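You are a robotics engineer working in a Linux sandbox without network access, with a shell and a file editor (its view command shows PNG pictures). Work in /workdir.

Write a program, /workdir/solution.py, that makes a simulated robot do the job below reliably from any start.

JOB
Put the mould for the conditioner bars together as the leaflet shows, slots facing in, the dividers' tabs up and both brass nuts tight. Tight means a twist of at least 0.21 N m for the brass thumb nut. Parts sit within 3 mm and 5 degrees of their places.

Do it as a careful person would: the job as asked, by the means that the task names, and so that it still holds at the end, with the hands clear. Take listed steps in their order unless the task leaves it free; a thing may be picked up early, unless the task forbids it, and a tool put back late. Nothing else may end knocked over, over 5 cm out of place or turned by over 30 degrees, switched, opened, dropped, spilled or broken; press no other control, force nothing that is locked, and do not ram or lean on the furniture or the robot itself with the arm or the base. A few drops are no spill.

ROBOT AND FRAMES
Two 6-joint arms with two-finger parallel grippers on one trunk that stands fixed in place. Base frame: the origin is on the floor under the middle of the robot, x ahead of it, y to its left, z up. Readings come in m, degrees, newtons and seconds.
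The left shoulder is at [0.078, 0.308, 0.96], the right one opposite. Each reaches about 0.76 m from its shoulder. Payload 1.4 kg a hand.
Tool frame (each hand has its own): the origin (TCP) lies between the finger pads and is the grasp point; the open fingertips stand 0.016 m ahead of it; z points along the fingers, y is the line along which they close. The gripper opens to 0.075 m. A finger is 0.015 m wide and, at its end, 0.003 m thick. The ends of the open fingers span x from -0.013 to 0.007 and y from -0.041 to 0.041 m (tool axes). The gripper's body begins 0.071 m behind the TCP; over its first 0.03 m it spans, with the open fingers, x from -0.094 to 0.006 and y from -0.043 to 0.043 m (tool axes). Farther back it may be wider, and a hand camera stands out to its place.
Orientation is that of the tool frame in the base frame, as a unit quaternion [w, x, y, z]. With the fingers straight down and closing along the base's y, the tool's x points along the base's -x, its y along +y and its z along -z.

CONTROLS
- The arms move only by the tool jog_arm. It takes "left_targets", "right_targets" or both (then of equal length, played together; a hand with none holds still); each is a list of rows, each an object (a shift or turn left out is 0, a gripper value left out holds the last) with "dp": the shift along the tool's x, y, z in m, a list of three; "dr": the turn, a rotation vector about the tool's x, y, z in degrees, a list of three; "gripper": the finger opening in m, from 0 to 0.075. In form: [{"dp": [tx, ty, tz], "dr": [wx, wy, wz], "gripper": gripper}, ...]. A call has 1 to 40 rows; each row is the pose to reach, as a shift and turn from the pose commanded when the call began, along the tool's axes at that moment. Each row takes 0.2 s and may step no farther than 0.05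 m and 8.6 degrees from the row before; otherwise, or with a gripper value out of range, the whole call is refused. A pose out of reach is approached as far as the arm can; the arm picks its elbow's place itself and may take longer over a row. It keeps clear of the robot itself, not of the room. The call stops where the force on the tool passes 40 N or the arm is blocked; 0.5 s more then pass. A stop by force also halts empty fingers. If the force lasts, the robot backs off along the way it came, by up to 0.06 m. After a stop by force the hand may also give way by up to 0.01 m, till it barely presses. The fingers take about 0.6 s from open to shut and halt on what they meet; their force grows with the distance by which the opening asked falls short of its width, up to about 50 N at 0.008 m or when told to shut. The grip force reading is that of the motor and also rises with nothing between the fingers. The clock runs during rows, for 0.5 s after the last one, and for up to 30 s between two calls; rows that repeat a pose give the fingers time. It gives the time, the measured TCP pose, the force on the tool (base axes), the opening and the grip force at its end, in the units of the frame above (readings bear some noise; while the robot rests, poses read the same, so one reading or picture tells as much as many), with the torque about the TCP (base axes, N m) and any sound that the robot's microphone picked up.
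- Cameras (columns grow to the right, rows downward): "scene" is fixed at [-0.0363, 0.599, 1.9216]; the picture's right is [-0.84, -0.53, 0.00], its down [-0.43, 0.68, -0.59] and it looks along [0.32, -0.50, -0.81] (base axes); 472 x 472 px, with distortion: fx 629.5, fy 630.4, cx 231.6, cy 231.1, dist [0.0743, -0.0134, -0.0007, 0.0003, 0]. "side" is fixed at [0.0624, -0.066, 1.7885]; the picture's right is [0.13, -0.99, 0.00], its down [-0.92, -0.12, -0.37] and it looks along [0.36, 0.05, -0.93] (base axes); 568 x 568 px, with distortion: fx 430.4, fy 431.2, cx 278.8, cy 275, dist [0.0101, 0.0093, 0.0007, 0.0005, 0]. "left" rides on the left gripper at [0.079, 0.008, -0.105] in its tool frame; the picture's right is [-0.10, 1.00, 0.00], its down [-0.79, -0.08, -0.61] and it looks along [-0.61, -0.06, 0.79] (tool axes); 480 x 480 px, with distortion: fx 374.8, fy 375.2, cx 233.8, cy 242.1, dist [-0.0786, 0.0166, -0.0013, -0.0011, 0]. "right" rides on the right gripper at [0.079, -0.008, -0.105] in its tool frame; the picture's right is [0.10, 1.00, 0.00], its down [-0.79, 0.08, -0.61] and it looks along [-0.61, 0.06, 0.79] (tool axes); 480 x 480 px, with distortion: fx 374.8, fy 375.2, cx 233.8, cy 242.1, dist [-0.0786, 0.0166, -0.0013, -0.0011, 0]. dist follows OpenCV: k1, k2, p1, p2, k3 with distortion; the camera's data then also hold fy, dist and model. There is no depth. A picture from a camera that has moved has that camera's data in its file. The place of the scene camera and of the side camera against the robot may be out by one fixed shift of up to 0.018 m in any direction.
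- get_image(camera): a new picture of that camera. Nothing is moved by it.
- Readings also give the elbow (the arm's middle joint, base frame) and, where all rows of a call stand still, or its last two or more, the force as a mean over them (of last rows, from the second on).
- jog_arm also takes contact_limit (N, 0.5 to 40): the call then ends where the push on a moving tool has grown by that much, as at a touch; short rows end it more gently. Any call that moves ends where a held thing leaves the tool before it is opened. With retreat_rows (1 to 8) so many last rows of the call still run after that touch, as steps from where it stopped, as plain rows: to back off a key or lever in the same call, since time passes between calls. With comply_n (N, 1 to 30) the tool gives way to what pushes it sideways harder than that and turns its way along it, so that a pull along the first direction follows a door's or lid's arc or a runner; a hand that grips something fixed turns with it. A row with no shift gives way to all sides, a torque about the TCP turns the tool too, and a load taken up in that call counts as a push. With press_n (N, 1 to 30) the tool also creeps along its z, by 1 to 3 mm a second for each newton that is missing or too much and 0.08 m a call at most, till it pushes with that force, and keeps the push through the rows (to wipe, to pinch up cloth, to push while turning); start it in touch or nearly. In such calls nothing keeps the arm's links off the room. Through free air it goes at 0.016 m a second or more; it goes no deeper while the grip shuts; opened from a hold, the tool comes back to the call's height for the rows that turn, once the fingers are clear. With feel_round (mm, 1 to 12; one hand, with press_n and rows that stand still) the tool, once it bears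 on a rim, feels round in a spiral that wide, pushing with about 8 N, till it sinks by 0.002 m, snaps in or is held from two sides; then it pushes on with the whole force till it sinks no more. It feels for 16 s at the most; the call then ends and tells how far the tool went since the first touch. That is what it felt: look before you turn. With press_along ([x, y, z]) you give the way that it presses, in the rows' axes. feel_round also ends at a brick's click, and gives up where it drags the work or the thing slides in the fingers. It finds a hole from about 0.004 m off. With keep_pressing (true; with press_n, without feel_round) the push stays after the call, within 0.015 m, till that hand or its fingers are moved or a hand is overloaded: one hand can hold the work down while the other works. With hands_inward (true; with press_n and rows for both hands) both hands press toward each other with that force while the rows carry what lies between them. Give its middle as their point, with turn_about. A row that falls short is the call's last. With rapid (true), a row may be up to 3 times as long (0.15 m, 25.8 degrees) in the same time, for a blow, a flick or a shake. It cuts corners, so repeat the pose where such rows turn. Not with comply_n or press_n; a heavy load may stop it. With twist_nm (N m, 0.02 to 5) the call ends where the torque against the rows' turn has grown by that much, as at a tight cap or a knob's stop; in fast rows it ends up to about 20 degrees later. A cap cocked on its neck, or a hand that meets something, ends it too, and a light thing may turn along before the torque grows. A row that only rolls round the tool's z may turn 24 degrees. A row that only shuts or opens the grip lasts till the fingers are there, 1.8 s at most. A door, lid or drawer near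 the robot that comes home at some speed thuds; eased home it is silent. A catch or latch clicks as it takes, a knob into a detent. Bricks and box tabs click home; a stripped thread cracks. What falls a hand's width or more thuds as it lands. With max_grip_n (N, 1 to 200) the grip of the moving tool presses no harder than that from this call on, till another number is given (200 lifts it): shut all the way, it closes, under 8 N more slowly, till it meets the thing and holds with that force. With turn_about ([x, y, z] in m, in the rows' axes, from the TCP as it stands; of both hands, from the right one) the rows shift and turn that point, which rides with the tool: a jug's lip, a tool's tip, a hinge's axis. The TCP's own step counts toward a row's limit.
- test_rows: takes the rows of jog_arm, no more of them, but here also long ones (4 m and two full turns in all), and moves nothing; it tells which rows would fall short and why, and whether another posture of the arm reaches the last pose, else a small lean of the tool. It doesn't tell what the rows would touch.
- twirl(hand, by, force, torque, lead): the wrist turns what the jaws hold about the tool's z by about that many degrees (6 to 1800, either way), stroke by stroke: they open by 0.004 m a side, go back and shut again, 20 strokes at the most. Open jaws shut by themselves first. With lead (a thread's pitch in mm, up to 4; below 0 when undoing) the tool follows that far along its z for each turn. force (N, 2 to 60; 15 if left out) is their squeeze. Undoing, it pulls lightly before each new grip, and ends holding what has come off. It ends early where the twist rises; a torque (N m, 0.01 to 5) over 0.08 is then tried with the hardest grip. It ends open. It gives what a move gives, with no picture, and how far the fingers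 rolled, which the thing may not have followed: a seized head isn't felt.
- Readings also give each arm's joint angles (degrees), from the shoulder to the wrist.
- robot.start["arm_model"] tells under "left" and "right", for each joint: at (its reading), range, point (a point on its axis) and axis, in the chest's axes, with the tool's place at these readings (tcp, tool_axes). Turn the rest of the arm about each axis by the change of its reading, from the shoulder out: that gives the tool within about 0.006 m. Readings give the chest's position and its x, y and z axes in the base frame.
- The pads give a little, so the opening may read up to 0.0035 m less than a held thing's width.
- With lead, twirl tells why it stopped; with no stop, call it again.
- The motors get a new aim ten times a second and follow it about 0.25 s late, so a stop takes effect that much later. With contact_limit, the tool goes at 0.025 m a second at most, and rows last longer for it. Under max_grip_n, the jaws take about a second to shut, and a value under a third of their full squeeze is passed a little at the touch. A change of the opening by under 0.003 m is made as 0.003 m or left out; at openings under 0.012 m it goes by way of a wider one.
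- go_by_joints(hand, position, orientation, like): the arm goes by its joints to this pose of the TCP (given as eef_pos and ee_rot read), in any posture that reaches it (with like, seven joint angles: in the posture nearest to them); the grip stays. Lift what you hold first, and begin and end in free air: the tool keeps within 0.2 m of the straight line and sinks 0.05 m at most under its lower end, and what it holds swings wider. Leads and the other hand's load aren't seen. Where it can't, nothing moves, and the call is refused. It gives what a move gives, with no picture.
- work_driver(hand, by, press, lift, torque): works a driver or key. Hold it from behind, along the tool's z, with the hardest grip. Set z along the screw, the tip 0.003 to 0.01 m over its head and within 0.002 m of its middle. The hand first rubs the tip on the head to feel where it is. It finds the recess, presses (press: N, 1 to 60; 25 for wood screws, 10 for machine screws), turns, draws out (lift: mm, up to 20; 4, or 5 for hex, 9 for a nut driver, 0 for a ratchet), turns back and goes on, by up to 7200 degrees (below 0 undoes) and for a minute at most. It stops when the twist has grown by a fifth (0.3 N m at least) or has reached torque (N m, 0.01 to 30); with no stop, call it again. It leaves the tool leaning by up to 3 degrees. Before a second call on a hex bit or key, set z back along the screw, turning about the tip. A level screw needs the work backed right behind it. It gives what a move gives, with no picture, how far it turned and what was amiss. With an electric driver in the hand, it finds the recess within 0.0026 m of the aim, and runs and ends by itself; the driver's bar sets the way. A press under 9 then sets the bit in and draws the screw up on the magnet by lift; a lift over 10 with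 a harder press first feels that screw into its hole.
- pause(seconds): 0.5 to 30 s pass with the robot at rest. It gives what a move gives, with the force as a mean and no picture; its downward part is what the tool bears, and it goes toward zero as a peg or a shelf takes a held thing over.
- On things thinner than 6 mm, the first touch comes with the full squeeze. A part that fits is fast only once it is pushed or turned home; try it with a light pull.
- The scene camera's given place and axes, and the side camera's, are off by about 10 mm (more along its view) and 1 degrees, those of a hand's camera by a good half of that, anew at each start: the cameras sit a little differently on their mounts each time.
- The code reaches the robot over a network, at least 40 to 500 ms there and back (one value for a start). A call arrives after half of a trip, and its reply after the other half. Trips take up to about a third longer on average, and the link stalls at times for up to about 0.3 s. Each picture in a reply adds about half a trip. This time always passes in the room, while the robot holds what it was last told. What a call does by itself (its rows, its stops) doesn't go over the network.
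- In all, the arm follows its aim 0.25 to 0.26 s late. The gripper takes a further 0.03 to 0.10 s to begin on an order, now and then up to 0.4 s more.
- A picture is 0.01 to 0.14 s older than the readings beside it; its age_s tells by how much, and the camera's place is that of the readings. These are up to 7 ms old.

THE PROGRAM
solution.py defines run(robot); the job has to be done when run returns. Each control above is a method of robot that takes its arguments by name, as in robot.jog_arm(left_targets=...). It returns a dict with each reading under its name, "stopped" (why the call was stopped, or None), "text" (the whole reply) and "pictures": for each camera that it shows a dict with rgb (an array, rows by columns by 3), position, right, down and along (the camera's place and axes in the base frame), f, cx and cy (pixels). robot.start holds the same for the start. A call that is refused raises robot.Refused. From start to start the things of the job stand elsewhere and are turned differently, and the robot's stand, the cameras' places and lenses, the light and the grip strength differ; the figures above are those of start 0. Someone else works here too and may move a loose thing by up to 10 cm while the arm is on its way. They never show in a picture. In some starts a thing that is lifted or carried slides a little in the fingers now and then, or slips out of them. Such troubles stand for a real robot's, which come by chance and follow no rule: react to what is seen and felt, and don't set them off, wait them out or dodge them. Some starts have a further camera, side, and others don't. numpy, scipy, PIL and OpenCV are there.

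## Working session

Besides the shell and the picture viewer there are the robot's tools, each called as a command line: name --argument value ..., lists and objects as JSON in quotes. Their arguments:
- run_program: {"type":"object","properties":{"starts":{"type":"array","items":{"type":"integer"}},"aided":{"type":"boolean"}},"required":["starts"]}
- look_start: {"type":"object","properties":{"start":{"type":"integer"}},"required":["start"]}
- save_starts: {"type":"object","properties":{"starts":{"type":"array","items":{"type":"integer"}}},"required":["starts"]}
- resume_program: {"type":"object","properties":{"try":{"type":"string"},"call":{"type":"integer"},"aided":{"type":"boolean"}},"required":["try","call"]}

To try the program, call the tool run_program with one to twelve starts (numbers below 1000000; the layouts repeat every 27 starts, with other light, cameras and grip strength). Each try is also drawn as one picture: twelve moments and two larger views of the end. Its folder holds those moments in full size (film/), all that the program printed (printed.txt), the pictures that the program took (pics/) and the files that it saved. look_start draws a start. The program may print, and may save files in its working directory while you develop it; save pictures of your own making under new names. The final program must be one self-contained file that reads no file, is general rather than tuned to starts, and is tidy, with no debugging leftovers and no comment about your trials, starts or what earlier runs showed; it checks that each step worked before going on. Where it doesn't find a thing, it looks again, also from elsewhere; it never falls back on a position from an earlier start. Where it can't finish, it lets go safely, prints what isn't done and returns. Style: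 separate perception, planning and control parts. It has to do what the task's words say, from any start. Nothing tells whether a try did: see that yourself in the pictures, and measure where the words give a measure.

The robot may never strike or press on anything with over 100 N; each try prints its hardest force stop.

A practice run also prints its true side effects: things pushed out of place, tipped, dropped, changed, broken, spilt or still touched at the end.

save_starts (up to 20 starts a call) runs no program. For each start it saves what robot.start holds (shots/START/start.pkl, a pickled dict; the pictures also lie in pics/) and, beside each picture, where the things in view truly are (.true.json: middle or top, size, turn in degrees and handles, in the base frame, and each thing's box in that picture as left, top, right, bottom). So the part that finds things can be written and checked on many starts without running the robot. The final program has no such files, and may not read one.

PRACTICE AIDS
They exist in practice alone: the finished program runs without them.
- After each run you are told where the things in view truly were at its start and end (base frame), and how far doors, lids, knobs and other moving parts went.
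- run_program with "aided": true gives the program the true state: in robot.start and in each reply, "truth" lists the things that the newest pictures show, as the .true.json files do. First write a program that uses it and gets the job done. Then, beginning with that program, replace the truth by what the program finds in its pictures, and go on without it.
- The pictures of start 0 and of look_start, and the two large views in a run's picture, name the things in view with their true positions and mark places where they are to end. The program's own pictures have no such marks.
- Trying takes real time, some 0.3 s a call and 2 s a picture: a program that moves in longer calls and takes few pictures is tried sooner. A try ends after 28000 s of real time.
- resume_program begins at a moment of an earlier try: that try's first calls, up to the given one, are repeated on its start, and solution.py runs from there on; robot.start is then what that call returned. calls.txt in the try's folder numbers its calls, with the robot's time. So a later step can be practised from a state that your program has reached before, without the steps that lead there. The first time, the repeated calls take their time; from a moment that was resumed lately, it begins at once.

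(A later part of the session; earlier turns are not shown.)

```bash
cd /workdir; cat src/a_geometry.py src/b_shapes.py
```

```text
"""Assembles the mould for the conditioner bars as its leaflet shows.

The file has four parts:
  models      the shapes of the parts and of the gripper, and the arm's kinematics;
  perception  fits those shapes to the hand cameras' pictures and keeps one joint
              estimate of the parts' poses and of the errors of arms and cameras;
  planning    picks a place for the base, grasps, regrasps and collision-free paths;
  control     moves the soft arms, and carries out and checks the leaflet's steps.
Lengths are in metres and angles in radians unless a name or comment says otherwise.
A pose is a 4 x 4 matrix.
"""
import itertools
from collections import Counter
from dataclasses import dataclass, replace
from functools import partial

import cv2
import numpy as np
from scipy.spatial import ConvexHull
from scipy.spatial.transform import Rotation

MM = 1e-3
DEG = np.pi / 180
X, Y, Z = np.eye(3)
HANDS = ("left", "right")
RANDOM = np.random.default_rng(0)


# ======================================================================================
# Models: geometry
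# ======================================================================================

def rot(vector):
    """Rotation matrix of a rotation vector."""
    return cv2.Rodrigues(np.asarray(vector, float))[0]


def rotvec(matrix):
    return Rotation.from_matrix(matrix[..., :3, :3]).as_rotvec()


def turns(axis, angles):
    """Rotation matrices about coordinate axis 0, 1 or 2, one for each angle."""
    angles = np.asarray(angles, float)
    i, j = (axis + 1) % 3, (axis + 2) % 3
    out = np.zeros(angles.shape + (3, 3))
    out[..., axis, axis] = 1
    out[..., i, i] = out[..., j, j] = np.cos(angles)
    out[..., j, i] = np.sin(angles)
    out[..., i, j] = -out[..., j, i]
    return out


def pose(position=(0, 0, 0), rotation=np.eye(3)):
    """Pose, or array of poses, from positions and rotation matrices."""
    position, rotation = np.asarray(position, float), np.asarray(rotation, float)
    out = np.zeros(np.broadcast_shapes(position.shape[:-1], rotation.shape[:-2]) + (4, 4))
    out[..., :3, :3], out[..., :3, 3], out[..., 3, 3] = rotation, position, 1
    return out


def inverse(frame):
    back = np.swapaxes(frame[..., :3, :3], -1, -2)
    return pose(-(back @ frame[..., :3, 3:])[..., 0], back)


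def carry(frame, points):
    """Points (n x 3) of a frame, or of each of many frames, in the frame's parent."""
    return points @ np.swapaxes(frame[..., :3, :3], -1, -2) + frame[..., None, :3, 3]


def shifted(frame, offset):
    """The pose moved by an offset along its parent's axes."""
    return pose(frame[..., :3, 3] + offset, frame[..., :3, :3])


def twisted(frame, twist):
    """The pose shifted, and turned about its origin, along its parent's axes."""
    return pose(frame[:3, 3] + twist[:3], rot(twist[3:]) @ frame[:3, :3])


def twist_between(start, end):
    """The twist that takes one pose to another."""
    return np.r_[end[:3, 3] - start[:3, 3], rotvec(end[:3, :3] @ start[:3, :3].T)]


def close_to(first, second, shift, turn):
    """Whether two poses differ by less than so many millimetres and degrees."""
    twist = twist_between(first, second)
    return length(twist[:3]) < shift * MM and length(twist[3:]) < turn * DEG


def length(vectors):
    return np.linalg.norm(vectors, axis=-1)


def unit(vectors):
    return vectors / np.maximum(length(vectors), 1e-12)[..., None]


def skew(v):
    return np.array([[0, -v[2], v[1]], [v[2], 0, -v[0]], [-v[1], v[0], 0]])


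def heading(frame):
    """Direction of a frame's x axis, seen from above."""
    return np.arctan2(frame[1, 0], frame[0, 0])


def wrap(angle, period=2 * np.pi):
    return (angle + period / 2) % period - period / 2


def other(hand):
    return HANDS[hand == "left"]
# ======================================================================================
# Models: shapes of the parts and of the gripper (their tables are in millimetres)
# ======================================================================================

TABLE_Z = 0.740
BOARD_Z = 0.748

FEET, SLAB_TOP = 2.0, 20.0
FLOOR_TOP = SLAB_TOP + 8.0
STUD_X, STUD_TOP = 103.0, 95.0
GROOVE_Y = 36.5
SIDE_HEIGHT = 55.0
SLOT_PITCH, WIDE_SLOT_X = 24.0, 75.5
NARROW_SLOT, WIDE_SLOT, SLOT_DEPTH = 3.6, 10.6, 4.7
BAR_THICK, LIP_DEPTH = 10.0, 9.0
COLLAR_HEIGHT, NUT_HEIGHT = 8.0, 20.0


class Solid:
    """A convex piece of a shape."""

    def __init__(self, corners_mm, material):
        self.corners = np.array(corners_mm, float) * MM
        self.material = material
        self.planes = np.unique(ConvexHull(self.corners).equations.round(7) + 0.0, axis=0)
        self.centre = (self.corners.min(0) + self.corners.max(0)) / 2
        self.radius = length(self.corners - self.centre).max()

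    def depth(self, points):
        """Signed distance to the nearest face plane; negative inside."""
        return (points @ self.planes[:, :3].T + self.planes[:, 3]).max(-1)

    def edges(self):
        """Each edge as its two ends and the normals of the faces that meet in it."""
        on_face = abs(self.corners @ self.planes[:, :3].T + self.planes[:, 3]) < 1e-6
        for i, j in itertools.combinations(range(len(self.planes)), 2):
            shared = self.corners[on_face[:, i] & on_face[:, j]]
            if len(shared) > 1:
                along = shared @ np.cross(self.planes[i, :3], self.planes[j, :3])
                yield (shared[along.argmin()], shared[along.argmax()],
                       self.planes[i, :3], self.planes[j, :3])

    def faces(self):
        """Each face as a fan of triangles."""
        return self.corners[ConvexHull(self.corners).simplices]


class Shape:
    """A union of solids, with points along its edges and on its faces.

    A hole is given as its centre, its radius and the sign of its face's normal along z.
    """

    def __init__(self, name, material, solids, holes=(), spacing=2 * MM):
        self.name, self.material, self.solids = name, material, solids
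        self.corners = np.vstack([solid.corners for solid in solids])
        self.low, self.high = self.corners.min(0), self.corners.max(0)
        self.centre = (self.low + self.high) / 2
        self.radius = length(self.corners - self.centre).max()
        rows = [row for solid in solids for row in self._edge_points(solid, spacing)]
        for centre, radius, sign in holes:
            ring = turns(2, np.arange(0, 360, 20) * DEG)
            rows.append(np.c_[(ring @ X * radius + centre) * MM, ring @ Y,
                              np.tile(sign * Z, (len(ring), 2))])
        self.points, self.tangents, self.normals_a, self.normals_b = np.split(
            np.vstack(rows), 4, axis=1)
        self.skin = self._skin_points(2 * spacing)

    def depth(self, points):
        return np.min([solid.depth(points) for solid in self.solids], axis=0)

    def _edge_points(self, solid, spacing):
        """Points on a solid's edges, without those where another solid continues it."""
        for start, end, normal_a, normal_b in solid.edges():
            count = int(length(end - start) / spacing + 0.3)
            if not count:
                continue
            points = start + np.outer((np.arange(count) + 0.5) / count, end - start)
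            tangent = unit(end - start)
            angles = (np.arange(24) + 0.37) * 15 * DEG
            ring = 0.2 * MM * (np.outer(np.cos(angles), normal_a)
                               + np.outer(np.sin(angles), np.cross(tangent, normal_a)))
            around = points[:, None] + ring
            filled = (self.depth(around) < 0).sum(1)
            alike = np.any([other.depth(around) < 0 for other in self.solids
                            if other.material == solid.material], axis=0).sum(1)
            own = (solid.depth(around) < 0).sum(1)
            keep = (filled < 24) & ((alike != 12) | (own == 12))
            yield np.c_[points, np.tile(np.r_[tangent, normal_a, normal_b], (count, 1))][keep]

    def _skin_points(self, spacing):
        """Points spread evenly over the outer faces."""
        triangles = np.vstack([solid.faces() for solid in self.solids])
        spans = triangles[:, 1:] - triangles[:, :1]
        areas = length(np.cross(spans[:, 0], spans[:, 1])) / 2
        count = int(areas.sum() / spacing ** 2) + 1
        chosen = np.searchsorted(np.cumsum(areas), (np.arange(count) + 0.5) / count * areas.sum())
        weights = np.outer(np.arange(count), [0.754877666, 0.569840291]) % 1
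        weights = np.where(weights.sum(1, keepdims=True) > 1, 1 - weights, weights)
        points = triangles[chosen, 0] + np.einsum("nk,nkd->nd", weights, spans[chosen])
        return points[self.depth(points) > -0.01 * MM]


def block(xs, ys, zs):
    return list(itertools.product(xs, ys, zs))


def disc(radius, zs, x=0.0, facets=20):
    angles = np.arange(facets) * 2 * np.pi / facets
    return [(x + radius * np.cos(a), radius * np.sin(a), z) for a in angles for z in zs]


def base_shape():
    """Origin on the table under the middle; x along the studs."""
    top = SLAB_TOP
    solids = [Solid(block((-130, 130), (-62, 62), (FEET, top)), "granite"),
              Solid(block((-5, 5), (-5, 5), (0, FEET)), "dark"),
              Solid(block((-121, 121), (-29, 29), (top, top + 5.3))
                    + block((-121, 121), (-27.6, 27.6), (FLOOR_TOP,)), "white")]
    for s in (-1, 1):
        solids += [
            Solid(block((-129.2, 129.2), (44 * s, 52.7 * s), (top, top + 8))
                  + block((-129.2, 129.2), (45.8 * s, 50.8 * s), (top + 11.2,)), "white"),
            Solid(block((121.2 * s, 129.2 * s), (-44, 44), (top, top + 8))
                  + block((123.4 * s, 127.3 * s), (-44, 44), (top + 11.2,)), "white"),
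            Solid(disc(4, (FLOOR_TOP, STUD_TOP), STUD_X * s, 16), "steel")]
    return Shape("base", "granite", solids, spacing=3 * MM)


def side_shape():
    """Origin under the middle; x along its length; the slots open toward +y."""
    slots = ([(-WIDE_SLOT_X, WIDE_SLOT)] + [(k * SLOT_PITCH, NARROW_SLOT) for k in range(-2, 3)]
             + [(WIDE_SLOT_X, WIDE_SLOT)])
    bounds = [-120] + [x + s * width / 2 for x, width in slots for s in (-1, 1)] + [120]
    root = 7 - SLOT_DEPTH
    solids = [Solid(block((-120, 120), (-7, root), (0, SIDE_HEIGHT)), "brown")]
    for low, high in zip(bounds[::2], bounds[1::2]):
        crown = (low + 1.2 * (low > -120), high - 1.2 * (high < 120))
        solids.append(Solid(block((low, high), (root, 7), (0, SIDE_HEIGHT - 3))
                            + block(crown, (root, 7), (SIDE_HEIGHT,)), "brown"))
    return Shape("side", "brown", solids)


def plate(half_thickness):
    faces = (-half_thickness, half_thickness)
    return block((-33.5, 33.5), faces, (2, 47)) + block((-31.5, 31.5), faces, (0,))


def wall_shape():
    """Origin under the middle; x along its width."""
    return Shape("end wall", "green", [Solid(plate(5), "green")])


def divider_shape():
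    """Origin under the middle; x along its width; the tab points toward +z."""
    tab = block((-17, 17), (-1.5, 1.5), (47, 68)) + block((-14, 14), (-1.5, 1.5), (71,))
    return Shape("divider", "pink", [Solid(plate(1.5), "pink"), Solid(tab, "pink")])


def bar_shape():
    """Origin in the hole at the underside; x along its length; the lips point down."""
    solids = [Solid(block((-52.2, 52.2), (-17, 17), (0, BAR_THICK)), "dark")]
    for s in (-1, 1):
        solids.append(Solid(block((43.9 * s, 52.2 * s), (-17, 17), (-5.5, 0))
                            + block((45.8 * s, 50.2 * s), (-17, 17), (-LIP_DEPTH,)), "dark"))
    return Shape("clamp bar", "dark", solids, [((0, 0, BAR_THICK), 4.7, 1), ((0, 0, 0), 4.7, -1)])


def nut_shape():
    """Origin under the collar; the head lies toward +z."""
    solids = [Solid(disc(14, (COLLAR_HEIGHT, NUT_HEIGHT), facets=24), "brass"),
              Solid(disc(8, (0, COLLAR_HEIGHT)), "brass")]
    return Shape("nut", "brass", solids, [((0, 0, NUT_HEIGHT), 4.1, 1), ((0, 0, 0), 4.1, -1)],
                 spacing=1.6 * MM)


BASE, SIDE, WALL = base_shape(), side_shape(), wall_shape()
DIVIDER, BAR, NUT = divider_shape(), bar_shape(), nut_shape()
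HOLDER = Shape("holder", "board", [Solid(block((-30, 30), (2 * s, 7.5 * s), (0, 14)), "board")
                                   for s in (-1, 1)])

# The finger on the tool's +y side, with y counted from its gripping face.
# Its silhouette in the hand camera runs through these corners.
FINGER_OUTLINE = np.array([(-54.54, 2.32, -41.32), (-6.21, -0.42, 13.88), (6.25, 0.11, 14.48),
                           (8.42, 1.66, 12.23), (8.55, 6.41, -15.27), (7.7, 22.7, -52.0)])
FINGER_TIP = [(6.3, 0, 16.4), (8.4, 1.7, 14.2), (-6.2, 0, 16), (-6.2, 1.7, 14.2),
              (8.5, 6.4, -13.3), (6.3, 0, -13.3), (-31.8, 0.7, -13.3), (-31.8, 3, -13.3)]
FINGER_ROOT = FINGER_TIP[4:] + [(7.4, 25, -55), (7.4, 25, -71), (6.3, 0, -71), (-68, 2, -55),
                                (-68, 2, -71), (-68, 8, -55), (-68, 8, -71)]
FINGERS = [Shape("finger", "dark", [Solid(np.array(piece) * (1, s, 1), "dark")
                                    for piece in (FINGER_TIP, FINGER_ROOT)]) for s in (-1, 1)]
PALM = Shape("palm", "dark", [Solid(block((-94, 8), (-50, 50), (-110, -63)), "dark")],
             spacing=5 * MM)
WRIST = Shape("wrist", "dark", [Solid(block((-82, -6), (-38, 38), (-205, -110)), "dark")],
              spacing=8 * MM)
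CAMERA = Shape("camera", "dark", [Solid(block((-13, 13), (-13, 13), (-25, 3)), "dark")],
               spacing=6 * MM)


def hand_pieces(eye, opening):
    """The fingers, palm, wrist and camera with their poses in the tool frame."""
    return ([(finger, pose(s * opening / 2 * Y)) for finger, s in zip(FINGERS, (-1, 1))]
            + [(PALM, pose()), (WRIST, pose()), (CAMERA, eye)])


# ======================================================================================
# Models: kinematics of an arm
# ======================================================================================

JOINT_LOW = np.array([-120, -88, 32, -88, 2, -118]) * DEG
JOINT_HIGH = np.array([120, 118, 175, 88, 178, 118]) * DEG
UPPER_ARM, FOREARM, WRIST_LINK = 0.264, np.array([0.245, 0, 0.06]), 0.074
TCP_FROM_WRIST = np.array([0.044, 0, 0.1662])
TOOL_AXES = np.array([[0, 0, 1.0], [0, 1, 0], [-1, 0, 0]])
# The weights, in N, of upper arm, forearm, wrist and hand that each joint bears.
LINK_WEIGHTS = np.array([12.0, 10, 5, 7]) * (np.arange(6)[:, None] <= (1, 2, 3, 5))


class Kinematics:
    """One arm; the left one is the mirror image of the right one."""

    def __init__(self, hand):
        self.sign = 1.0 if hand == "right" else -1.0
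        self.origin = np.array([0.06, -0.3 * self.sign, 0.96])
        self.limits = np.array([JOINT_LOW, JOINT_HIGH])

    def chain(self, q):
        """The tool's pose, and each joint's axis and a point on it."""
        s = self.sign
        slew = turns(2, s * q[..., 0])
        upper = slew @ turns(1, q[..., 1])
        fore = upper @ turns(1, q[..., 2] - np.pi / 2)
        link = fore @ turns(1, q[..., 3])
        hand = link @ turns(2, -s * (q[..., 4] - np.pi / 2)) @ turns(0, s * q[..., 5]) @ TOOL_AXES
        shoulder = self.origin + 0.02 * slew[..., 0]
        elbow = shoulder + UPPER_ARM * upper[..., 2]
        pitch = elbow + fore @ FOREARM
        wrist = pitch + WRIST_LINK * link[..., 0]
        axes = [s * slew[..., 2], slew[..., 1], slew[..., 1], slew[..., 1],
                -s * link[..., 2], s * hand[..., 2]]
        points = [self.origin + 0 * shoulder, shoulder, elbow, pitch, wrist, wrist]
        return pose(wrist + hand @ TCP_FROM_WRIST, hand), np.stack(axes, -2), np.stack(points, -2)

    def tool(self, q):
        return self.chain(q)[0]

    def solve(self, tool):
        """Joint angles for a tool pose, or for each of many; the elbow's is 0 out of reach."""
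        wrist = tool[..., :3, 3] - tool[..., :3, :3] @ TCP_FROM_WRIST - self.origin
        slew = np.arctan2(wrist[..., 1], wrist[..., 0])
        local = turns(2, -slew) @ tool[..., :3, :3]
        pitch = np.arctan2(-local[..., 2, 2], local[..., 0, 2])
        swing = np.arcsin(np.clip(local[..., 1, 2], -1, 1))
        x = length(wrist[..., :2]) - 0.02 - WRIST_LINK * np.cos(pitch)
        z = wrist[..., 2] + WRIST_LINK * np.sin(pitch)
        l1, l2, crank = UPPER_ARM, length(FOREARM), np.arctan2(FOREARM[2], FOREARM[0])
        cosine = (x * x + z * z - l1 * l1 - l2 * l2) / (2 * l1 * l2)
        bend = np.arccos(np.clip(cosine, -1, 1))
        shoulder = np.arctan2(x, z) - np.arctan2(l2 * np.sin(bend), l1 + l2 * np.cos(bend))
        elbow = bend + crank
        roll = turns(2, -swing) @ turns(1, -pitch) @ local
        return np.stack([self.sign * slew, shoulder, np.where(cosine < 1, elbow, 0),
                         pitch - shoulder - elbow + np.pi / 2, np.pi / 2 - self.sign * swing,
                         self.sign * np.arctan2(roll[..., 2, 1], roll[..., 1, 1])], -1)

    def gravity_torque(self, q):
        """Rough torque of the links' weight about each joint, in N m."""
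        tool, axes, points = self.chain(q)
        centres = np.array([(points[1] + points[2]) / 2, (points[2] + points[3]) / 2, points[4],
                            0.55 * points[4] + 0.45 * tool[:3, 3]])
        levers = LINK_WEIGHTS @ centres - LINK_WEIGHTS.sum(1, keepdims=True) * points
        return axes[:, 1] * levers[:, 0] - axes[:, 0] * levers[:, 1]

    def room(self, q):
        """Distance to the nearest joint limit; negative outside."""
        return np.minimum(q - self.limits[0], self.limits[1] - q).min(-1)
```

```bash
cd /workdir; cat src/h_arm.py src/i_cell.py
```

```text
# ======================================================================================
# Control: one soft arm
# ======================================================================================

FRICTION = np.array([0.42, 1.3, 0.85, 0.85, 0.85, 0.85]) * DEG
SAG = np.array([0.08, 0.1, 0.35, 0, 0, 0]) * DEG
# How far each joint may miss a small step; the shoulder and the elbow stick and slip.
COARSENESS = np.array([0.08, 0.4, 0.5, 0.12, 0.12, 0.12]) * DEG
STIFFNESS = np.array([80.0, 80, 80, 10, 10, 10])    # N m per radian
WEIGHTS = {SIDE: 1.4, WALL: 0.3, DIVIDER: 0.1, BAR: 0.6, NUT: 0.45}    # N
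SHOULDER, ROLL = 1, 5


class Trouble(Exception):
    """A step can't go on as planned."""


class Lost(Trouble):
    """A part isn't where it was thought to be."""

    def __init__(self, body, how="isn't where it was"):
        super().__init__(f"the {body.shape.name} {how}")
        self.body = body


class Arm:
    """Moves an arm along joint paths. Each joint is led by the angle that its friction holds
    back, which is learnt from where the moves end.

    Joint angles given to its methods are true ones, as the estimate has them.
    """

    def __init__(self, robot, hand, estimate):
        self.robot, self.hand, self.estimate = robot, hand, estimate
        self.state = estimate.arms[hand]
        self.kinematics, self.nominal = self.state.kinematics, self.state.nominal
        self.lead = np.stack([-SAG, FRICTION], 1)
        self.lead_doubt = np.array([np.diag([f, 0.3 * f]) ** 2 for f in FRICTION])
        self.grip = WIDE_OPEN
        self.load, self.grasp = None, None      # the part that it carries, and how it took it
        self.read(robot.start)
        self.command, self.anchored = self.reading.copy(), False

    # ---- readings

    def read(self, reply):
        """Takes in a reply; the tool's place is read more finely than the joints."""
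        joints = np.delete(reply[f"{self.hand}_joint angles"], 2) * DEG
        tool, axes, points = self.nominal.chain(joints)
        lever = np.cross(axes, tool[:3, 3] - points)
        miss = np.array(reply[f"{self.hand}_eef_pos"]) - tool[:3, 3]
        self.reading = joints + lever @ np.linalg.solve(lever.T @ lever + 0.01 * np.eye(3), miss)
        self.estimate.note_joints(self.hand, self.reading)
        self.state.opening = reply[f"{self.hand}_grip_width"]
        self.reply = reply

    @property
    def joints(self):
        state = self.state
        return state.joints + self.estimate.joint_errors(self.hand, state.joints, state.lag, state.noise)

    @property
    def tool(self):
        return self.estimate.tool(self.hand)

    def picture(self):
        shot = self.robot.get_image(camera=self.hand)["pictures"][self.hand]
        return self.estimate.add_picture(self.hand, shot)

    # ---- commands

    def rows(self, commands):
        """jog_arm's rows that lead from the standing command through joint commands."""
        relative = inverse(self.nominal.tool(self.command)) @ self.nominal.tool(commands)
        return [{"dp": frame[:3, 3].tolist(), "dr": (rotvec(frame) / DEG).tolist(),
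                 "gripper": float(self.grip)} for frame in relative]

    def call(self, control, **arguments):
        try:
            self.read(getattr(self.robot, control)(**arguments))
        except self.robot.Refused as refusal:
            raise Trouble(f"a move was refused: {refusal}") from refusal

    def send(self, commands, **options):
        """Plays joint commands, one to a row; steps too long for a row are divided."""
        steps, last = [], self.command
        for command in np.clip(commands, JOINT_LOW - 8 * DEG * (np.arange(6) == 2), JOINT_HIGH):
            twist = twist_between(*self.nominal.tool(np.array([last, command])))
            count = int(max(length(twist[:3]) / 0.045, length(twist[3:]) / (8.4 * DEG))) + 1
            steps += list(np.linspace(last, command, count + 1)[1:])
            last = command
        for start in range(0, len(steps), 40):
            part = np.array(steps[start:start + 40])
            self.call("jog_arm", **{f"{self.hand}_targets": self.rows(part)}, **options)
            self.command = part[-1]
            stopped = self.reply["stopped"] or "out of reach" in self.reply["text"]
            if stopped:
                self.lose_command()
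                self.call("pause", seconds=1.0)
            if self.load and self.state.opening < 0.4 * self.grasp.width:
                raise Lost(self.load, "slipped out of the fingers")
            if stopped:
                raise Trouble(f"the {self.hand} arm was stopped")

    def lose_command(self):
        """After a stop, the standing command is only known to lie near the readings."""
        self.command, self.anchored = self.reading.copy(), False

    def anchor(self):
        """Makes the standing command known exactly; the hand must be in free air."""
        if self.anchored:
            return
        command = np.clip(self.reading + self.offset(self.reading), JOINT_LOW, JOINT_HIGH)
        tool = self.nominal.tool(command)
        self.call("go_by_joints", hand=self.hand, position=tool[:3, 3].tolist(),
                  orientation=np.roll(Rotation.from_matrix(tool[:3, :3]).as_quat(), 1).tolist(),
                  like=np.insert(command / DEG, 2, 0).tolist())
        self.command, self.anchored = command, True

    def offset(self, readings, force=0 * Z):
        """What a command must add to hold the arm and its load, and to push with a force."""
        tool, axes, points = self.nominal.chain(readings)
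        torques = np.cross(axes, tool[..., None, :3, 3] - points) @ force
        if self.load:
            centre = carry(tool @ self.load.frame, self.load.shape.centre[None])
            torques += np.cross(axes, centre - points)[..., 2] * WEIGHTS[self.load.shape]
        return self.lead[:, 0] + torques / STIFFNESS

    def as_read(self, path):
        """The readings at which the arm truly has these joint angles."""
        state = self.state
        steps = np.diff(np.vstack([self.joints, path]), axis=0)
        out, lag = [], state.lag
        for joints, step in zip(path, steps):
            lag = np.clip(lag - step / PLAY, -1, 1)
            reading = joints - self.estimate.values[state.offsets]
            out.append(joints - self.estimate.joint_errors(self.hand, reading, lag, state.noise))
        return np.array(out)

    def paced(self, goals, pace):
        """Readings along a path, at most pace metres apart, and closer at a long path's ends."""
        goals = np.vstack([self.state.joints, goals])
        tools = self.nominal.tool(goals)
        turn = length(rotvec(tools[1:, :3, :3] @ np.swapaxes(tools[:-1, :3, :3], 1, 2)))
        steps = np.maximum(length(np.diff(tools[:, :3, 3], axis=0)), 0.3 * turn)
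        travelled = np.r_[0, np.cumsum(steps + 1e-9)]
        count = int(travelled[-1] / pace) + 1
        marks = np.arange(count + 1.0)
        if count > 3:
            marks = np.sort(np.r_[marks, 0.4, count - 0.4])
        return np.array([np.interp(marks / count * travelled[-1], travelled, column)
                         for column in goals.T]).T

    def follow(self, path, pace=0.035, free=True, wait=2, extra=0.0, force=0 * Z, ease=True,
               grip=None, **options):
        """Moves along a joint path, pushing with a force, and then eases the joints' drive.

        A move that may end in a touch isn't free, and teaches nothing about friction.
        extra adds to the lead of the joints that move. With grip, the fingers move first.
        """
        goals = self.paced(self.as_read(path), pace)
        drives = [np.zeros(6)]
        for step in np.diff(goals, axis=0):
            drives.append(np.clip(drives[-1] + step / (0.04 * DEG), -1, 1))
        commands = list(goals + self.offset(goals, force) + (self.lead[:, 1] + extra) * drives)[1:]
        for waypoint in goals[2:-2]:
            self.estimate.note_joints(self.hand, waypoint)
        self.grip = self.grip if grip is None else grip
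        self.send(np.array([self.command] * (grip is not None) + commands + commands[-1:] * wait
                           + [goals[-1] + self.offset(goals[-1])] * ease), **options)
        if free and self.anchored:
            self.learn(commands[-1], drives[-1], (self.reading - goals[0]) * drives[-1] > 0.15 * DEG)

    def relax(self):
        """Takes the strain out of the joints, where they are."""
        self.follow(self.joints[None], free=False, wait=0, ease=False)

    def learn(self, command, drive, moved):
        """Updates each moved joint's lead from how far it stayed behind its command."""
        misses = command - self.reading - self.offset(self.reading) - drive * self.lead[:, 1]
        for j in np.flatnonzero(moved & (abs(drive) == 1)):
            row = np.array([1, drive[j]])
            doubt = self.lead_doubt[j] + np.diag([0.04, 0.02]) ** 2 * DEG ** 2
            gain = doubt @ row / (row @ doubt @ row + (0.25 * FRICTION[j]) ** 2)
            self.lead[j] += gain * np.clip(misses[j], -2 * FRICTION[j], 2 * FRICTION[j])
            self.lead_doubt[j] = doubt - np.outer(gain, row @ doubt)

    def glide(self, tool, pace=0.012, **options):
        """Moves the tool along a straight line."""
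        path = self.kinematics.solve(straight(self.tool, tool))
        if (self.kinematics.room(path) < min(self.kinematics.room(self.joints), 0) - 3 * DEG).any():
            raise Trouble("a place is out of reach")
        self.follow(path, pace, **options)

    def lift(self, height, **options):
        """Raises the tool by a height, or as far as it will go."""
        paths = [raised(self.kinematics, self.tool, share * height) for share in (1, 0.7, 0.4, 0)]
        self.follow(next(path for path in paths if path is not None), 0.018, free=False, **options)

    def back_off(self, distance=APPROACH, **options):
        """Draws the tool back along its own axis, or else upward."""
        tool = backed_off(self.tool, distance)
        if self.kinematics.room(self.kinematics.solve(tool)) > -2 * DEG:
            self.glide(tool, free=False, **options)
        else:
            self.lift(distance, **options)

    def twist(self):
        """The torque, beyond the wrist's friction, with which the hand turns clockwise."""
        strain = STIFFNESS[ROLL] * self.kinematics.sign * (self.command - self.reading)[ROLL]
        felt = self.reply[f"{self.hand}_moment"][2]
        return (strain + felt) / 2 - 0.8 * STIFFNESS[ROLL] * self.lead[ROLL, 1]

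    def correction(self, joints, miss, point, weights):
        """The change of the fewest and finest joints that takes back a weighted miss.

        miss is the twist about a point that is wanted at these joint angles.
        """
        _, axes, points = self.kinematics.chain(joints)
        design = weights @ np.vstack([np.cross(axes, point - points).T, axes.T])
        best, best_cost = np.zeros(6), length(weights @ miss) ** 2
        for moving in list(itertools.product((False, True), repeat=6))[1:]:
            columns = design * moving
            change = np.linalg.solve(columns.T @ columns + np.eye(6) / (4 * DEG) ** 2,
                                     columns.T @ weights @ miss)
            cost = (length(weights @ miss - design @ change) ** 2 + ((columns * COARSENESS) ** 2).sum()
                    + (change ** 2).sum() / (4 * DEG) ** 2)
            if cost < best_cost:
                best, best_cost = change, cost
        return best

    def settle(self, aim, weights, tries=6):
        """Nudges the joints until a weighted miss is under 1; gives its last size.

        aim gives the joint angles, the twist wanted there and the point that it is about.
        """
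        extra = np.zeros(6)
        for attempt in range(tries + 1):
            joints, miss, point = aim()
            change = self.correction(joints, miss, point, weights)
            if length(weights @ miss) < 1 or attempt == tries or not change.any():
                return length(weights @ miss)
            before = self.reading
            self.follow((self.joints + change)[None], wait=1, extra=extra)
            short = abs(change) - (self.reading - before) * np.sign(change)
            extra = np.where(short > 0.5 * abs(change), extra + np.minimum(short, 0.4 * FRICTION), 0)

    def settle_at(self, tool, weights, tries=4):
        return self.settle(lambda: (self.joints, twist_between(self.tool, tool), self.tool[:3, 3]),
                           weights, tries)

    def set_grip(self, opening, **options):
        """Moves only the fingers."""
        self.grip = opening
        self.send(self.command[None], **options)
# ======================================================================================
# Control: moving about the table and looking at it
# ======================================================================================

class Cell:
    """The robot at its table: what it knows, and how it moves and looks about."""

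    def __init__(self, robot):
        self.estimate = Estimate()
        self.arms = {hand: Arm(robot, hand, self.estimate) for hand in HANDS}
        self.finder = Finder(self.estimate)
        self.base = None
        self.backdrop = np.full(MAP.shape[1], 0.6)
        self.table = np.zeros(MAP.shape, bool)
        self.last_seen = {}     # for each shape that has gone missing, where that was

    # ---- what is where

    def bodies(self, shape):
        return [body for body in self.estimate.bodies if body.shape is shape]

    def seated(self, shape):
        return [body for body in self.bodies(shape) if body.seat is not None]

    def loose(self, shape):
        return [body for body in self.bodies(shape) if body.seat is None]

    def missing(self, shape):
        return len(SEATS[shape]) - len(self.bodies(shape))

    def free_seats(self, shape):
        return np.array([seat for seat in SEATS[shape] if all(
            length(body.seat[:3, 3] - seat[:3, 3]) > 1 * MM for body in self.seated(shape))])

    def placed(self, without=None, hand=None):
        """The shapes with their poses: those on the table but one, and a hand with its load."""
        return [(shape, self.estimate.where(body)) for body in self.estimate.bodies
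                for shape in [body.shape] * (body is not without) + [HOLDER] * body.in_holder
                if body.parent not in HANDS or body.parent == hand
                ] + (self.estimate.hand_shapes(hand) if hand else [])

    def obstacles(self, without=None, hand=None):
        return Obstacles(self.finder.boards, self.backdrop, self.placed(without, hand))

    def centre(self, body):
        return carry(self.estimate.where(body), body.shape.centre[None])[0]

    def lose(self, body):
        """Notes that a part has to be looked for."""
        self.last_seen[body.shape] = self.centre(body)
        for arm in self.arms.values():
            if arm.load is body:
                arm.load = None
        if body is not self.base and body in self.estimate.bodies:
            self.estimate.forget(body)

    # ---- moving

    def outline(self, arm, grip=None):
        """Points all over a hand and what it holds, in the tool frame."""
        points = hand_points(arm.state.eye, max(grip or 0, arm.state.opening), coarse=True)
        if arm.load is None:
            return points
        return np.vstack([points, carry(arm.load.frame, thin_out(arm.load.shape.points, 8 * MM))])

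    def travel(self, arm, joints, grip=None):
        """Takes a hand to a posture, clear of everything."""
        if not arm.anchored:
            self.come_clear(arm)
        path = plan_way(arm.kinematics, self.obstacles(hand=other(arm.hand)), self.outline(arm, grip),
                        arm.joints, joints)
        if path is None:
            raise Trouble("there is no clear way")
        arm.follow(path, grip=grip)

    def come_clear(self, arm):
        """Brings a hand into free air, from wherever a trouble has left it."""
        if arm.load is None and arm.grip == 0:
            arm.set_grip(min(arm.state.opening + 0.012, WIDE_OPEN))
        obstacles, points = self.obstacles(), self.outline(arm)
        heights = np.arange(0, 0.1, 0.02)
        gaps = obstacles.clearance(shifted(arm.tool, np.outer(heights, Z)), points)
        if gaps[0] < 20 * MM:
            arm.lift(heights[gaps.clip(max=20 * MM).argmax()])
        arm.anchor()

    def park(self, arm):
        goal = polar_posture(arm.kinematics, *PARKING)
        if abs(arm.joints - goal).max() > 20 * DEG:
            self.travel(arm, goal)

    def use(self, hand):
        """Gives an arm, with the other one out of its way."""
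        self.park(self.arms[other(hand)])
        return self.arms[hand]

    # ---- looking

    def sight(self, picture, body, doubt=None):
        """Fits a part that may have moved by a covariance, or failing that by more, to a picture.

        Tells whether the picture shows it.
        """
        saved = self.estimate.snapshot()
        for scale, least in ((1, 0), (25, 0.6))[:1 if doubt is None else 2]:
            if doubt is not None:
                self.estimate.loosen(body, scale * doubt)
            fit = self.estimate.fit(picture, body, attempts=3 if scale == 1 else 6)
            if convincing(fit) and fit.edges > least:
                self.estimate.accept(picture, body, fit)
                return True
            self.estimate.restore(saved)
        return False

    def look_round(self, point, count):
        """Yields pictures of a point from directions far apart, taken with an empty hand."""
        hand = min(HANDS, key=lambda hand: length(point - self.arms[hand].kinematics.origin)
                   + (self.arms[hand].load is not None))
        arm = self.use(hand)
        joints, tools, sights = view_postures(arm.kinematics, arm.state.eye, point, (0.22, 0.29, 0.38))
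        points = self.outline(arm, WIDE_OPEN)
        fine = ((self.obstacles().clearance(tools, points) >= 24 * MM)
                & (carry(tools, points)[..., 2].min(1) > PARTS_TOP + 15 * MM) & (tools[:, 2, 2] < -0.5))
        costs = np.where(fine, 12 * length((tools @ arm.state.eye)[:, :3, 3] - point), np.inf)
        costs += RANDOM.uniform(0, 0.3, len(costs))
        for _ in range(count * fine.any()):
            best = (costs + 0.6 * length(joints - arm.joints)).argmin()
            self.travel(arm, joints[best], grip=None if arm.load else WIDE_OPEN)
            yield arm.picture()
            costs += 5 * np.exp(-(length(sights - sights[best]) / 0.4) ** 2)

    def sweep(self, jitter=0.0):
        """Pictures of the whole table, taken with each empty hand from high postures."""
        pictures = []
        for hand in HANDS:
            arm = self.use(hand)
            if arm.load is None:
                self.come_clear(arm)
                self.park(arm)
                for index, posture in enumerate(SURVEY):
                    posture = posture + jitter * RANDOM.uniform(-1, 0, 5) * (12, 0.03, 0, 0, 20)
                    arm.follow(swept(arm.joints, polar_posture(arm.kinematics, *posture)),
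                               grip=None if index else WIDE_OPEN)
                    pictures.append(arm.picture())
                    if index in (0, 1, 4, 8):
                        self.check_fingers(pictures[-1])
        return pictures

    def check_fingers(self, picture):
        """Finds a camera's true mount from how it shows the open fingers."""
        fit = self.estimate.fit_fingers(picture)
        if fit and fit.edges > 0.7:
            self.estimate.accept(picture, None, fit)

    def survey(self):
        """Finds the base, the boards and the parts; looks again for those that are missing."""
        for _ in range(2):
            pictures = self.sweep(jitter=self.estimate.taken > 0)
            if self.base is None:
                self.base = self.finder.find_base(pictures)
                if self.base is None:
                    raise Trouble("the base wasn't found")
                self.finder.map_boards(pictures)
            self.take_stock(pictures)
            if not any(map(self.missing, SEATS)):
                break

    def take_stock(self, pictures):
        """Enters the missing parts that pictures show."""
        for shape in SEATS:
            self.finder.find(shape, pictures, self.missing(shape))
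        self.backdrop = np.maximum(self.backdrop, backdrop_line(self.finder.boards, self.placed()))
        if not self.table.any():
            self.table = table_top(self.finder.boards, self.backdrop, self.estimate.where(self.base))

    def search(self, shape):
        """Looks for a missing part where it was last seen or, without such a place, everywhere."""
        if shape in self.last_seen:
            self.take_stock(list(self.look_round(np.r_[self.last_seen.pop(shape)[:2], BOARD_Z], 4)))
        if self.missing(shape):
            self.take_stock(self.sweep(jitter=1))

    def find_base(self):
        """Finds the base again if it has moved."""
        if BASE not in self.last_seen:
            return
        pictures = list(self.look_round(self.centre(self.base), 3))
        if not (len(self.finder.refine(self.base, pictures)) > 1
                or self.finder.find_again(self.base, pictures)
                or self.finder.find_again(self.base, self.sweep(jitter=1))):
            raise Trouble("the base wasn't found")
        del self.last_seen[BASE]
```

```bash
cd /workdir; cat src/j_skills.py
```

```text
# ======================================================================================
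# Control: what the hands do with the parts
# ======================================================================================

GRIP_FORCE, HARDEST = 25, 200
HOVER = 7 * MM
TIGHT = 0.30        # N m, with a margin over the 0.21 asked for

# How far things may have moved unseen: on the table, in the fingers and on the base.
NUDGE = spread((1.5, 1.5, 0.3), (0.3, 0.3, 1))
SLIDE = spread((2.5, 0.3, 2.5), (0.6, 4, 0.6))
CREEP = spread((0.8, 0.8, 0.02), (0.01, 0.01, 0.3))
RATTLE = spread((0.3, 0.15, 0.02), (0.3, 0.02, 0.05))

# What a part may miss as it enters: shifts (mm) and turns (degrees) along its own axes.
FITS = {SIDE: ((1.2, 0.9, 50), (2, 0.8, 0.4)), WALL: ((1.0, 0.7, 50), (2, 2, 1)),
        DIVIDER: ((1.0, 0.7, 50), (2, 2, 1)), BAR: ((0.6, 0.6, 50), (2, 2, 1.5)),
        NUT: ((0.6, 0.6, 50), (1.5, 1.5, 90))}


def tolerance(frame, shift, turn):
    """Weights for a twist in the room, from what may be missed along a frame's axes."""
    return np.diag(np.diag(spread(shift, turn)) ** -0.5) @ both(frame).T


def in_fingers(frame, grasp):
    """A part's pose in the tool frame once the fingers have centred it and turned it square."""
    contact = carry(frame, grasp.contact[None])[0]
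    closing = frame[:3, :3] @ grasp.tool[:3, 1]
    axis = np.cross(closing, Y)
    swing = rot(unit(axis) * np.arctan2(length(axis), closing[1]))
    return pose(contact * (1, 0, 1), swing) @ shifted(frame, -contact)


class Handling:
    """Taking parts, putting them down, handing them over and dragging the base."""

    def __init__(self, cell):
        self.cell, self.estimate = cell, cell.estimate

    def approach(self, arm, hold, distance=APPROACH):
        self.cell.travel(arm, arm.kinematics.solve(backed_off(hold.tool, distance)), grip=hold.opening)

    def grip(self, arm, body, hold, doubt, force=GRIP_FORCE):
        """Brings a hand that has approached a part to it by sight, and shuts it.

        Gives the part's pose in the tool frame.
        """
        planned = self.estimate.where(body)

        def aim():
            frame = self.estimate.where(body) @ inverse(planned) @ hold.frame
            return replace(hold, frame=squared_up(body.shape, frame, hold.frame[:3, 1]))

        play = (hold.opening - hold.grasp.width) / 2 / MM
        for distance in (APPROACH, 0.018)[:1 if play > 6 else 2]:
            if distance < APPROACH:
                arm.glide(backed_off(aim().tool, distance))
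            if not self.cell.sight(arm.picture(), body, doubt):
                raise Lost(body)
            if not close_to(hold.tool, aim().tool, 10, 12):
                raise Trouble(f"the {body.shape.name} has moved")
            arm.settle_at(backed_off(aim().tool, distance),
                          tolerance(hold.tool, (3, min(2, play / 4), 8), (3, 4, 3)), tries=3)
        try:
            return self.close_in(arm, body, aim(), force)
        except Trouble:
            arm.back_off(grip=hold.opening)
            raise

    def close_in(self, arm, body, hold, force):
        """Puts the fingers round a part and shuts them; round a flat one they rest on its support."""
        fingertips = carry(hold.tool, hand_points(arm.state.eye, hold.opening, coarse=True))
        flat = (body.parent is None and fingertips[:, 2].min()
                < carry(self.estimate.where(body), body.shape.corners)[:, 2].min() + 3 * MM)
        if flat:
            arm.glide(shifted(hold.tool, -2 * MM * Z), 0.008, free=False, force=-2 * Z, ease=False)
        else:
            arm.glide(hold.tool, free=False)
            arm.settle_at(hold.tool, tolerance(hold.tool, (2, 1.5, 2), (3, 4, 2)), tries=3)
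        frame = inverse(arm.tool) @ hold.frame
        if hold.lean:
            arm.glide(tipping(hold.frame, hold.grasp, hold.lean), 0.006, free=False,
                      grip=hold.grasp.width + 0.004 + 0.028 * abs(np.sin(hold.lean)))
        arm.set_grip(0.0, max_grip_n=force)
        if not max(hold.grasp.width - 4 * MM, 1.2 * MM) < arm.state.opening < hold.grasp.width + 0.8 * MM:
            raise Lost(body, "wasn't gripped squarely")
        return in_fingers(frame, hold.grasp)

    def take_over(self, arm, body, hold, frame):
        """Notes that a hand now carries a part."""
        self.estimate.assume(body, arm.hand, frame, spread((2, 0.7, 2), (1.5, 3, 1.5)))
        arm.load, arm.grasp = body, hold.grasp

    def check_hand(self, arm, picture=None):
        """Finds how a part lies in the fingers."""
        if not self.cell.sight(picture or arm.picture(), arm.load, SLIDE):
            raise Trouble(f"the {arm.load.shape.name} can't be made out in the fingers")

    def pick(self, body, hold):
        """Takes a part and lifts it clear of what it stood in."""
        arm = self.cell.use(hold.hand)
        height = 0.01 + ENTRY[body.shape] if body.parent is self.cell.base else 0
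        self.approach(arm, hold)
        frame = self.grip(arm, body, hold, NUDGE)
        if body.in_holder:
            self.estimate.add_body(HOLDER, self.estimate.where(body), spread(1, 1))
            body.in_holder = False
        self.take_over(arm, body, hold, frame)
        arm.lift(max(height, 0.03))
        self.check_hand(arm)

    def bring(self, arm, hold, height):
        """Carries a part to a height over its place, and checks that it hasn't slid on the way."""
        planned = arm.load.frame
        self.cell.travel(self.cell.use(arm.hand), arm.kinematics.solve(shifted(hold.tool, height * Z)))
        picture = arm.picture()
        self.check_hand(arm, picture)
        if not close_to(planned, squared_up(arm.load.shape, arm.load.frame, planned[:3, 1]), 5, 7):
            raise Trouble(f"the {arm.load.shape.name} has slid in the fingers")
        return picture

    def release(self, arm, opening, parent=None):
        body, arm.load = arm.load, None
        arm.relax()
        self.estimate.reparent(body, parent)
        arm.back_off(grip=opening)

    def put_down(self, arm, hold, by_sight=True):
        """Sets a part down on the table or a board."""
        body = arm.load
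        if by_sight:
            self.bring(arm, hold, 0.02)
        else:
            self.cell.travel(self.cell.use(arm.hand), arm.kinematics.solve(shifted(hold.tool, 0.03 * Z)))
        frame = squared_up(body.shape, hold.frame, (arm.tool @ body.frame)[:3, 1])
        tool = frame @ inverse(body.frame)
        arm.settle_at(shifted(tool, 0.012 * Z), tolerance(pose(), (4, 4, 6), (2, 2, 5)), tries=2)
        arm.glide(shifted(tool, -2 * MM * Z), 0.006, free=False, force=-1.5 * Z)
        self.release(arm, hold.opening)
        self.estimate.assume(body, None, shifted(frame, (self.estimate.where(body) - frame)[:3, 3] * (1, 1, 0)),
                             spread((2, 2, 0.7), (1, 1, 3)))
        if not self.cell.sight(arm.picture(), body, NUDGE):
            raise Lost(body, "didn't stay where it was put")

    def hand_over(self, giver, give, take):
        """Passes a part to the other hand in the air."""
        body, taker = giver.load, self.cell.arms[take.hand]
        self.bring(giver, give, 0)
        giver.settle_at(give.frame @ inverse(body.frame), tolerance(pose(), 5, 2))
        take = replace(take, frame=self.estimate.where(body))
        self.approach(taker, take, STANDOFF)
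        try:
            taker.glide(backed_off(take.tool), 0.02)
            frame = self.grip(taker, body, take, SLIDE / 4)
        except Trouble as trouble:
            taker.back_off(STANDOFF - APPROACH)
            raise Trouble(str(trouble)) from trouble
        giver.load = None
        self.take_over(taker, body, take, frame)
        giver.back_off(STANDOFF, grip=give.opening)
        self.cell.park(giver)
        self.check_hand(taker)

    def drag(self, hold, stud, shift):
        """Drags the base by a stud, pulling harder till the hand has come far enough."""
        base, arm = self.cell.base, self.cell.use(hold.hand)
        self.approach(arm, hold)
        self.grip(arm, base, hold, CREEP, HARDEST)
        start, place = arm.tool, place_of(self.estimate.where(base))
        way, force = np.r_[unit(shift), 0], 5.0
        self.cell.lose(base)
        for _ in range(4):
            arm.glide(shifted(start, np.r_[shift, 0]), 0.01, free=False, force=force * way, ease=False)
            moved = (arm.tool - start)[:3, 3]
            short = length(shift) - moved @ way
            if short < 8 * MM:
                break
            force = min(force + 1 + 120 * short, 20)
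        arm.relax()
        arm.back_off(grip=hold.opening)
        for _ in range(10):
            place = pulled(place, stud, moved[:2] / 10)
        lever = lever_matrix(np.r_[-stud_offsets(place, stud), 0])
        self.estimate.assume(base, None, on_table(place),
                             lever @ spread((5, 5, 0.3), (0.05, 0.05, 8)) @ lever.T)


class Insertion:
    """Lowers a held part into a seat, which is given in the base's frame."""

    def __init__(self, handling, arm, hold):
        self.handling, self.cell, self.estimate = handling, handling.cell, handling.estimate
        self.arm, self.body, self.hold = arm, arm.load, hold
        self.seat = inverse(self.estimate.where(self.cell.base)) @ hold.frame
        self.entry = ENTRY[self.body.shape]

    def place(self, height):
        """The part's pose in the room at a height over its seat."""
        seat = true_seat(self.body.shape, self.seat, self.cell.seated(SIDE))
        return shifted(self.estimate.where(self.cell.base) @ seat, height * Z)

    def tool_at(self, height):
        return self.place(height) @ inverse(self.body.frame)

    def miss(self):
        """The twist from the seat to the part."""
        return twist_between(self.place(0), self.estimate.where(self.body))

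    def on_arc(self, joints, height):
        """These joint angles with the shoulder turned till the part is at a height over its seat.

        That one joint moves it down without the jerks of the others.
        """
        joints = joints.copy()
        for _ in range(3):
            tool, axes, points = self.arm.kinematics.chain(joints)
            foot = (tool @ self.body.frame)[:3, 3]
            rate = np.cross(axes[SHOULDER], foot - points[SHOULDER])[2]
            joints[SHOULDER] += (self.place(height)[2, 3] - foot[2]) / rate
        return joints

    def landing(self):
        """The joints with which the part would enter from here, and by what it would miss."""
        joints = self.on_arc(self.arm.joints, self.entry)
        part = self.arm.kinematics.tool(joints) @ self.body.frame
        return joints, twist_between(part, self.place(self.entry)), part[:3, 3]

    def look(self, picture):
        """Fits the base and the sides on it to a picture."""
        if not self.cell.sight(picture, self.cell.base, CREEP):
            raise Lost(self.cell.base)
        for side in self.cell.seated(SIDE):
            self.estimate.loosen(side, RATTLE)
            self.cell.sight(picture, side)

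    def line_up(self):
        """Hovers so that the part will drop into what guides it."""
        arm = self.arm
        joints = arm.kinematics.solve(self.tool_at(self.entry))
        if arm.kinematics.room(joints) < -1 * DEG:
            raise Trouble("a place is out of reach")
        arm.follow(self.on_arc(joints, self.entry + HOVER)[None])
        for _ in range(2):
            picture = arm.picture()
            self.look(picture)
            self.cell.sight(picture, self.body, SLIDE / 10)
            arm.settle(self.landing, tolerance(self.place(0), *FITS[self.body.shape]))

    def sink(self, height, slack, pushes, wiggle):
        """Goes down to a height, with harder pushes, and sideways ones, while it stays above it."""
        for push, (x, y) in itertools.product(pushes, [(0, 0)] + [(0, 1), (0, -1), (1, 0), (-1, 0)] * wiggle):
            self.arm.glide(self.tool_at(height - 2 * MM), free=False, wait=1,
                           force=self.place(0)[:3, :3] @ (1.5 * x, 1.5 * y, -push))
            if self.miss()[2] < height + slack:
                break
        return self.miss()[2] < height + max(slack, 3 * MM)

    def descend(self, floor, wiggle):
        """Tells whether the part goes down to a height over its seat."""
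        inside = max(self.entry - 7 * MM, floor - 3 * MM)
        self.arm.follow(self.on_arc(self.arm.joints, inside)[None], pace=0.005, free=False)
        if self.miss()[2] > inside + 4 * MM and not self.sink(inside, 4 * MM, [1.5], wiggle):
            return False
        return self.sink(floor, 1.2 * MM, [1.5, 3.5, 6], wiggle)

    def push_home(self, floor=0.0, check=lambda: True):
        """Lines the part up and lowers it; while that fails it draws it out and tries again."""
        for attempt in range(3):
            self.look(self.handling.bring(self.arm, self.hold, self.entry + 0.022))
            self.line_up()
            if self.descend(floor, wiggle=attempt > 0) and check():
                return
            self.arm.glide(shifted(self.arm.tool, (self.entry + 0.02 - self.miss()[2]) * Z), free=False)
        raise Trouble(f"the {self.body.shape.name} won't go into its place")

    def let_go(self, floor=0.0):
        """Opens the hand and looks whether the part sits in its seat; if not, it counts as loose."""
        cell, estimate, body = self.cell, self.estimate, self.body
        self.handling.release(self.arm, self.hold.opening, cell.base)
        seat = inverse(estimate.where(cell.base)) @ self.place(floor)
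        estimate.assume(body, cell.base, seat, spread((0.8, 0.8, 2.5), (1, 1, 0.7)))
        for picture in itertools.chain([self.arm.picture()], cell.look_round(cell.centre(body), 2)):
            cell.sight(picture, cell.base, CREEP)
            if cell.sight(picture, body, spread((0.5, 0.5, 1.5), 0.7)):
                if close_to(seat, squared_up(body.shape, body.frame, seat[:3, 1]), 3.5, 4.5):
                    break
        else:
            if close_to(seat, squared_up(body.shape, body.frame, seat[:3, 1]), 3.5, 4.5):
                raise Lost(body, "isn't to be seen in its place")
            raise Trouble(f"the {body.shape.name} doesn't sit in its place")
        body.seat = self.seat
        if body.shape is SIDE:
            seat = pose(np.r_[body.frame[:2, 3], seat[2, 3]], turns(2, heading(body.frame)))
        estimate.assume(body, cell.base, seat, spread((0.7, 0.4, 0.1), (0.7, 0.05, 0.2)))

    def seat_part(self):
        self.push_home()
        self.let_go()

    def start_nut(self):
        """Sets a nut on its stud and turns it till it holds against a light pull."""
        arm, nut = self.arm, self.body

        def takes_thread():
            axis = self.estimate.where(nut)
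            tools = axis @ pose(rotation=turns(2, -STROKE_STEP * np.arange(count))) @ inverse(nut.frame)
            arm.follow(arm.kinematics.solve(tools), 0.025, free=False, force=-2.5 * Z)
            before = arm.tool
            arm.glide(shifted(before, 6 * MM * Z), free=False, force=1.5 * Z, ease=False)
            return arm.tool[2, 3] - before[2, 3] < 4 * MM

        tools = stroke(arm.kinematics, self.place(THREAD_START), inverse(nut.frame), 0.025)[2:-1]
        count = len(tools)
        if count < 5:
            raise Trouble("the nut can't be turned from here")
        self.hold = replace(self.hold, frame=shifted(tools[0] @ nut.frame, -THREAD_START * Z))
        self.seat = inverse(self.estimate.where(self.cell.base)) @ self.hold.frame
        self.push_home(THREAD_START, takes_thread)
        self.let_go(THREAD_START)


class Screwing:
    """Runs a nut down its stud, stroke by stroke, till the wrist meets the torque."""

    OPENING = 0.046

    def __init__(self, cell, nut):
        self.cell, self.estimate, self.nut = cell, cell.estimate, nut
        hand, self.tool = max(itertools.product(HANDS, ON_NUT),
                              key=lambda way: min(len(self.sweep(*way)) * STROKE_STEP, 210 * DEG))
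        self.arm = cell.use(hand)

    @property
    def height(self):
        return self.nut.frame[2, 3] - self.nut.seat[2, 3]

    def sweep(self, hand, tool):
        axis = shifted(self.estimate.where(self.cell.base) @ self.nut.seat, max(self.height, 0) * Z)
        return stroke(self.cell.arms[hand].kinematics, axis, tool)

    def stroke(self):
        tools = self.sweep(self.arm.hand, self.tool)
        if len(tools) < 5:
            raise Trouble("a stud is out of reach")
        return tools

    def look(self):
        """Checks where the base is, and how far down the nut has come."""
        picture = self.arm.picture()
        if not self.cell.sight(picture, self.cell.base, CREEP):
            raise Lost(self.cell.base)
        return self.cell.sight(picture, self.nut, spread((0.1, 0.1, 1), 0.1))

    def swing_back(self):
        """Opens the fingers and takes them to the start of a stroke; gives that stroke."""
        arm, tools = self.arm, self.stroke()
        path = arm.kinematics.solve(tools)
        arm.follow(path[abs(path - arm.joints)[:, ROLL].argmin()::-1], 0.04, wait=1, grip=self.OPENING)
        arm.settle_at(tools[0], tolerance(tools[0], (2, 2, 2.5), (3, 3, 20)), tries=2)
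        return path

    def tighten(self):
        arm, nut = self.arm, self.nut
        above = arm.kinematics.solve(shifted(self.stroke(), 0.025 * Z))
        entry = arm.kinematics.room(above).clip(max=5 * DEG).argmax()
        self.cell.travel(arm, above[entry], grip=self.OPENING)
        if not self.look():
            raise Lost(nut)
        arm.glide(self.stroke()[:entry + 1][-1], free=False)
        squeeze, turned, resisted = 30.0, 0.0, 0
        for count in itertools.count(1):
            path = self.swing_back()
            if count % 4 == 0:
                self.look()
            arm.follow(path, 0.04, free=False, force=-1.5 * Z, ease=False, grip=0.0, max_grip_n=squeeze)
            if arm.state.opening < 0.024:
                raise Lost(nut)
            turned += len(path) * STROKE_STEP
            nut.frame = shifted(nut.frame, -Z * min(len(path) * STROKE_STEP / (2 * np.pi) * THREAD_PITCH,
                                                    self.height))
            twist = arm.twist()
            resisted = resisted + 1 if twist > 0.4 * TIGHT else 0
            if twist > TIGHT and (resisted > 1 or twist > 1.1 * TIGHT):
                break
            if resisted > 1:
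                squeeze = min(1.25 * squeeze, 60)
            if resisted > 6 or turned > 2 * np.pi * 2.2 * THREAD_START / THREAD_PITCH:
                arm.back_off(grip=self.OPENING)
                raise Trouble("the nut doesn't come tight")
        arm.relax()
        arm.back_off(grip=self.OPENING)
        self.estimate.loosen(nut, spread((0, 0, 3), 0))
        if not self.look() or self.height > 2.5 * MM:
            raise Trouble("the nut isn't seen down on its bar")
        nut.tight = True
```

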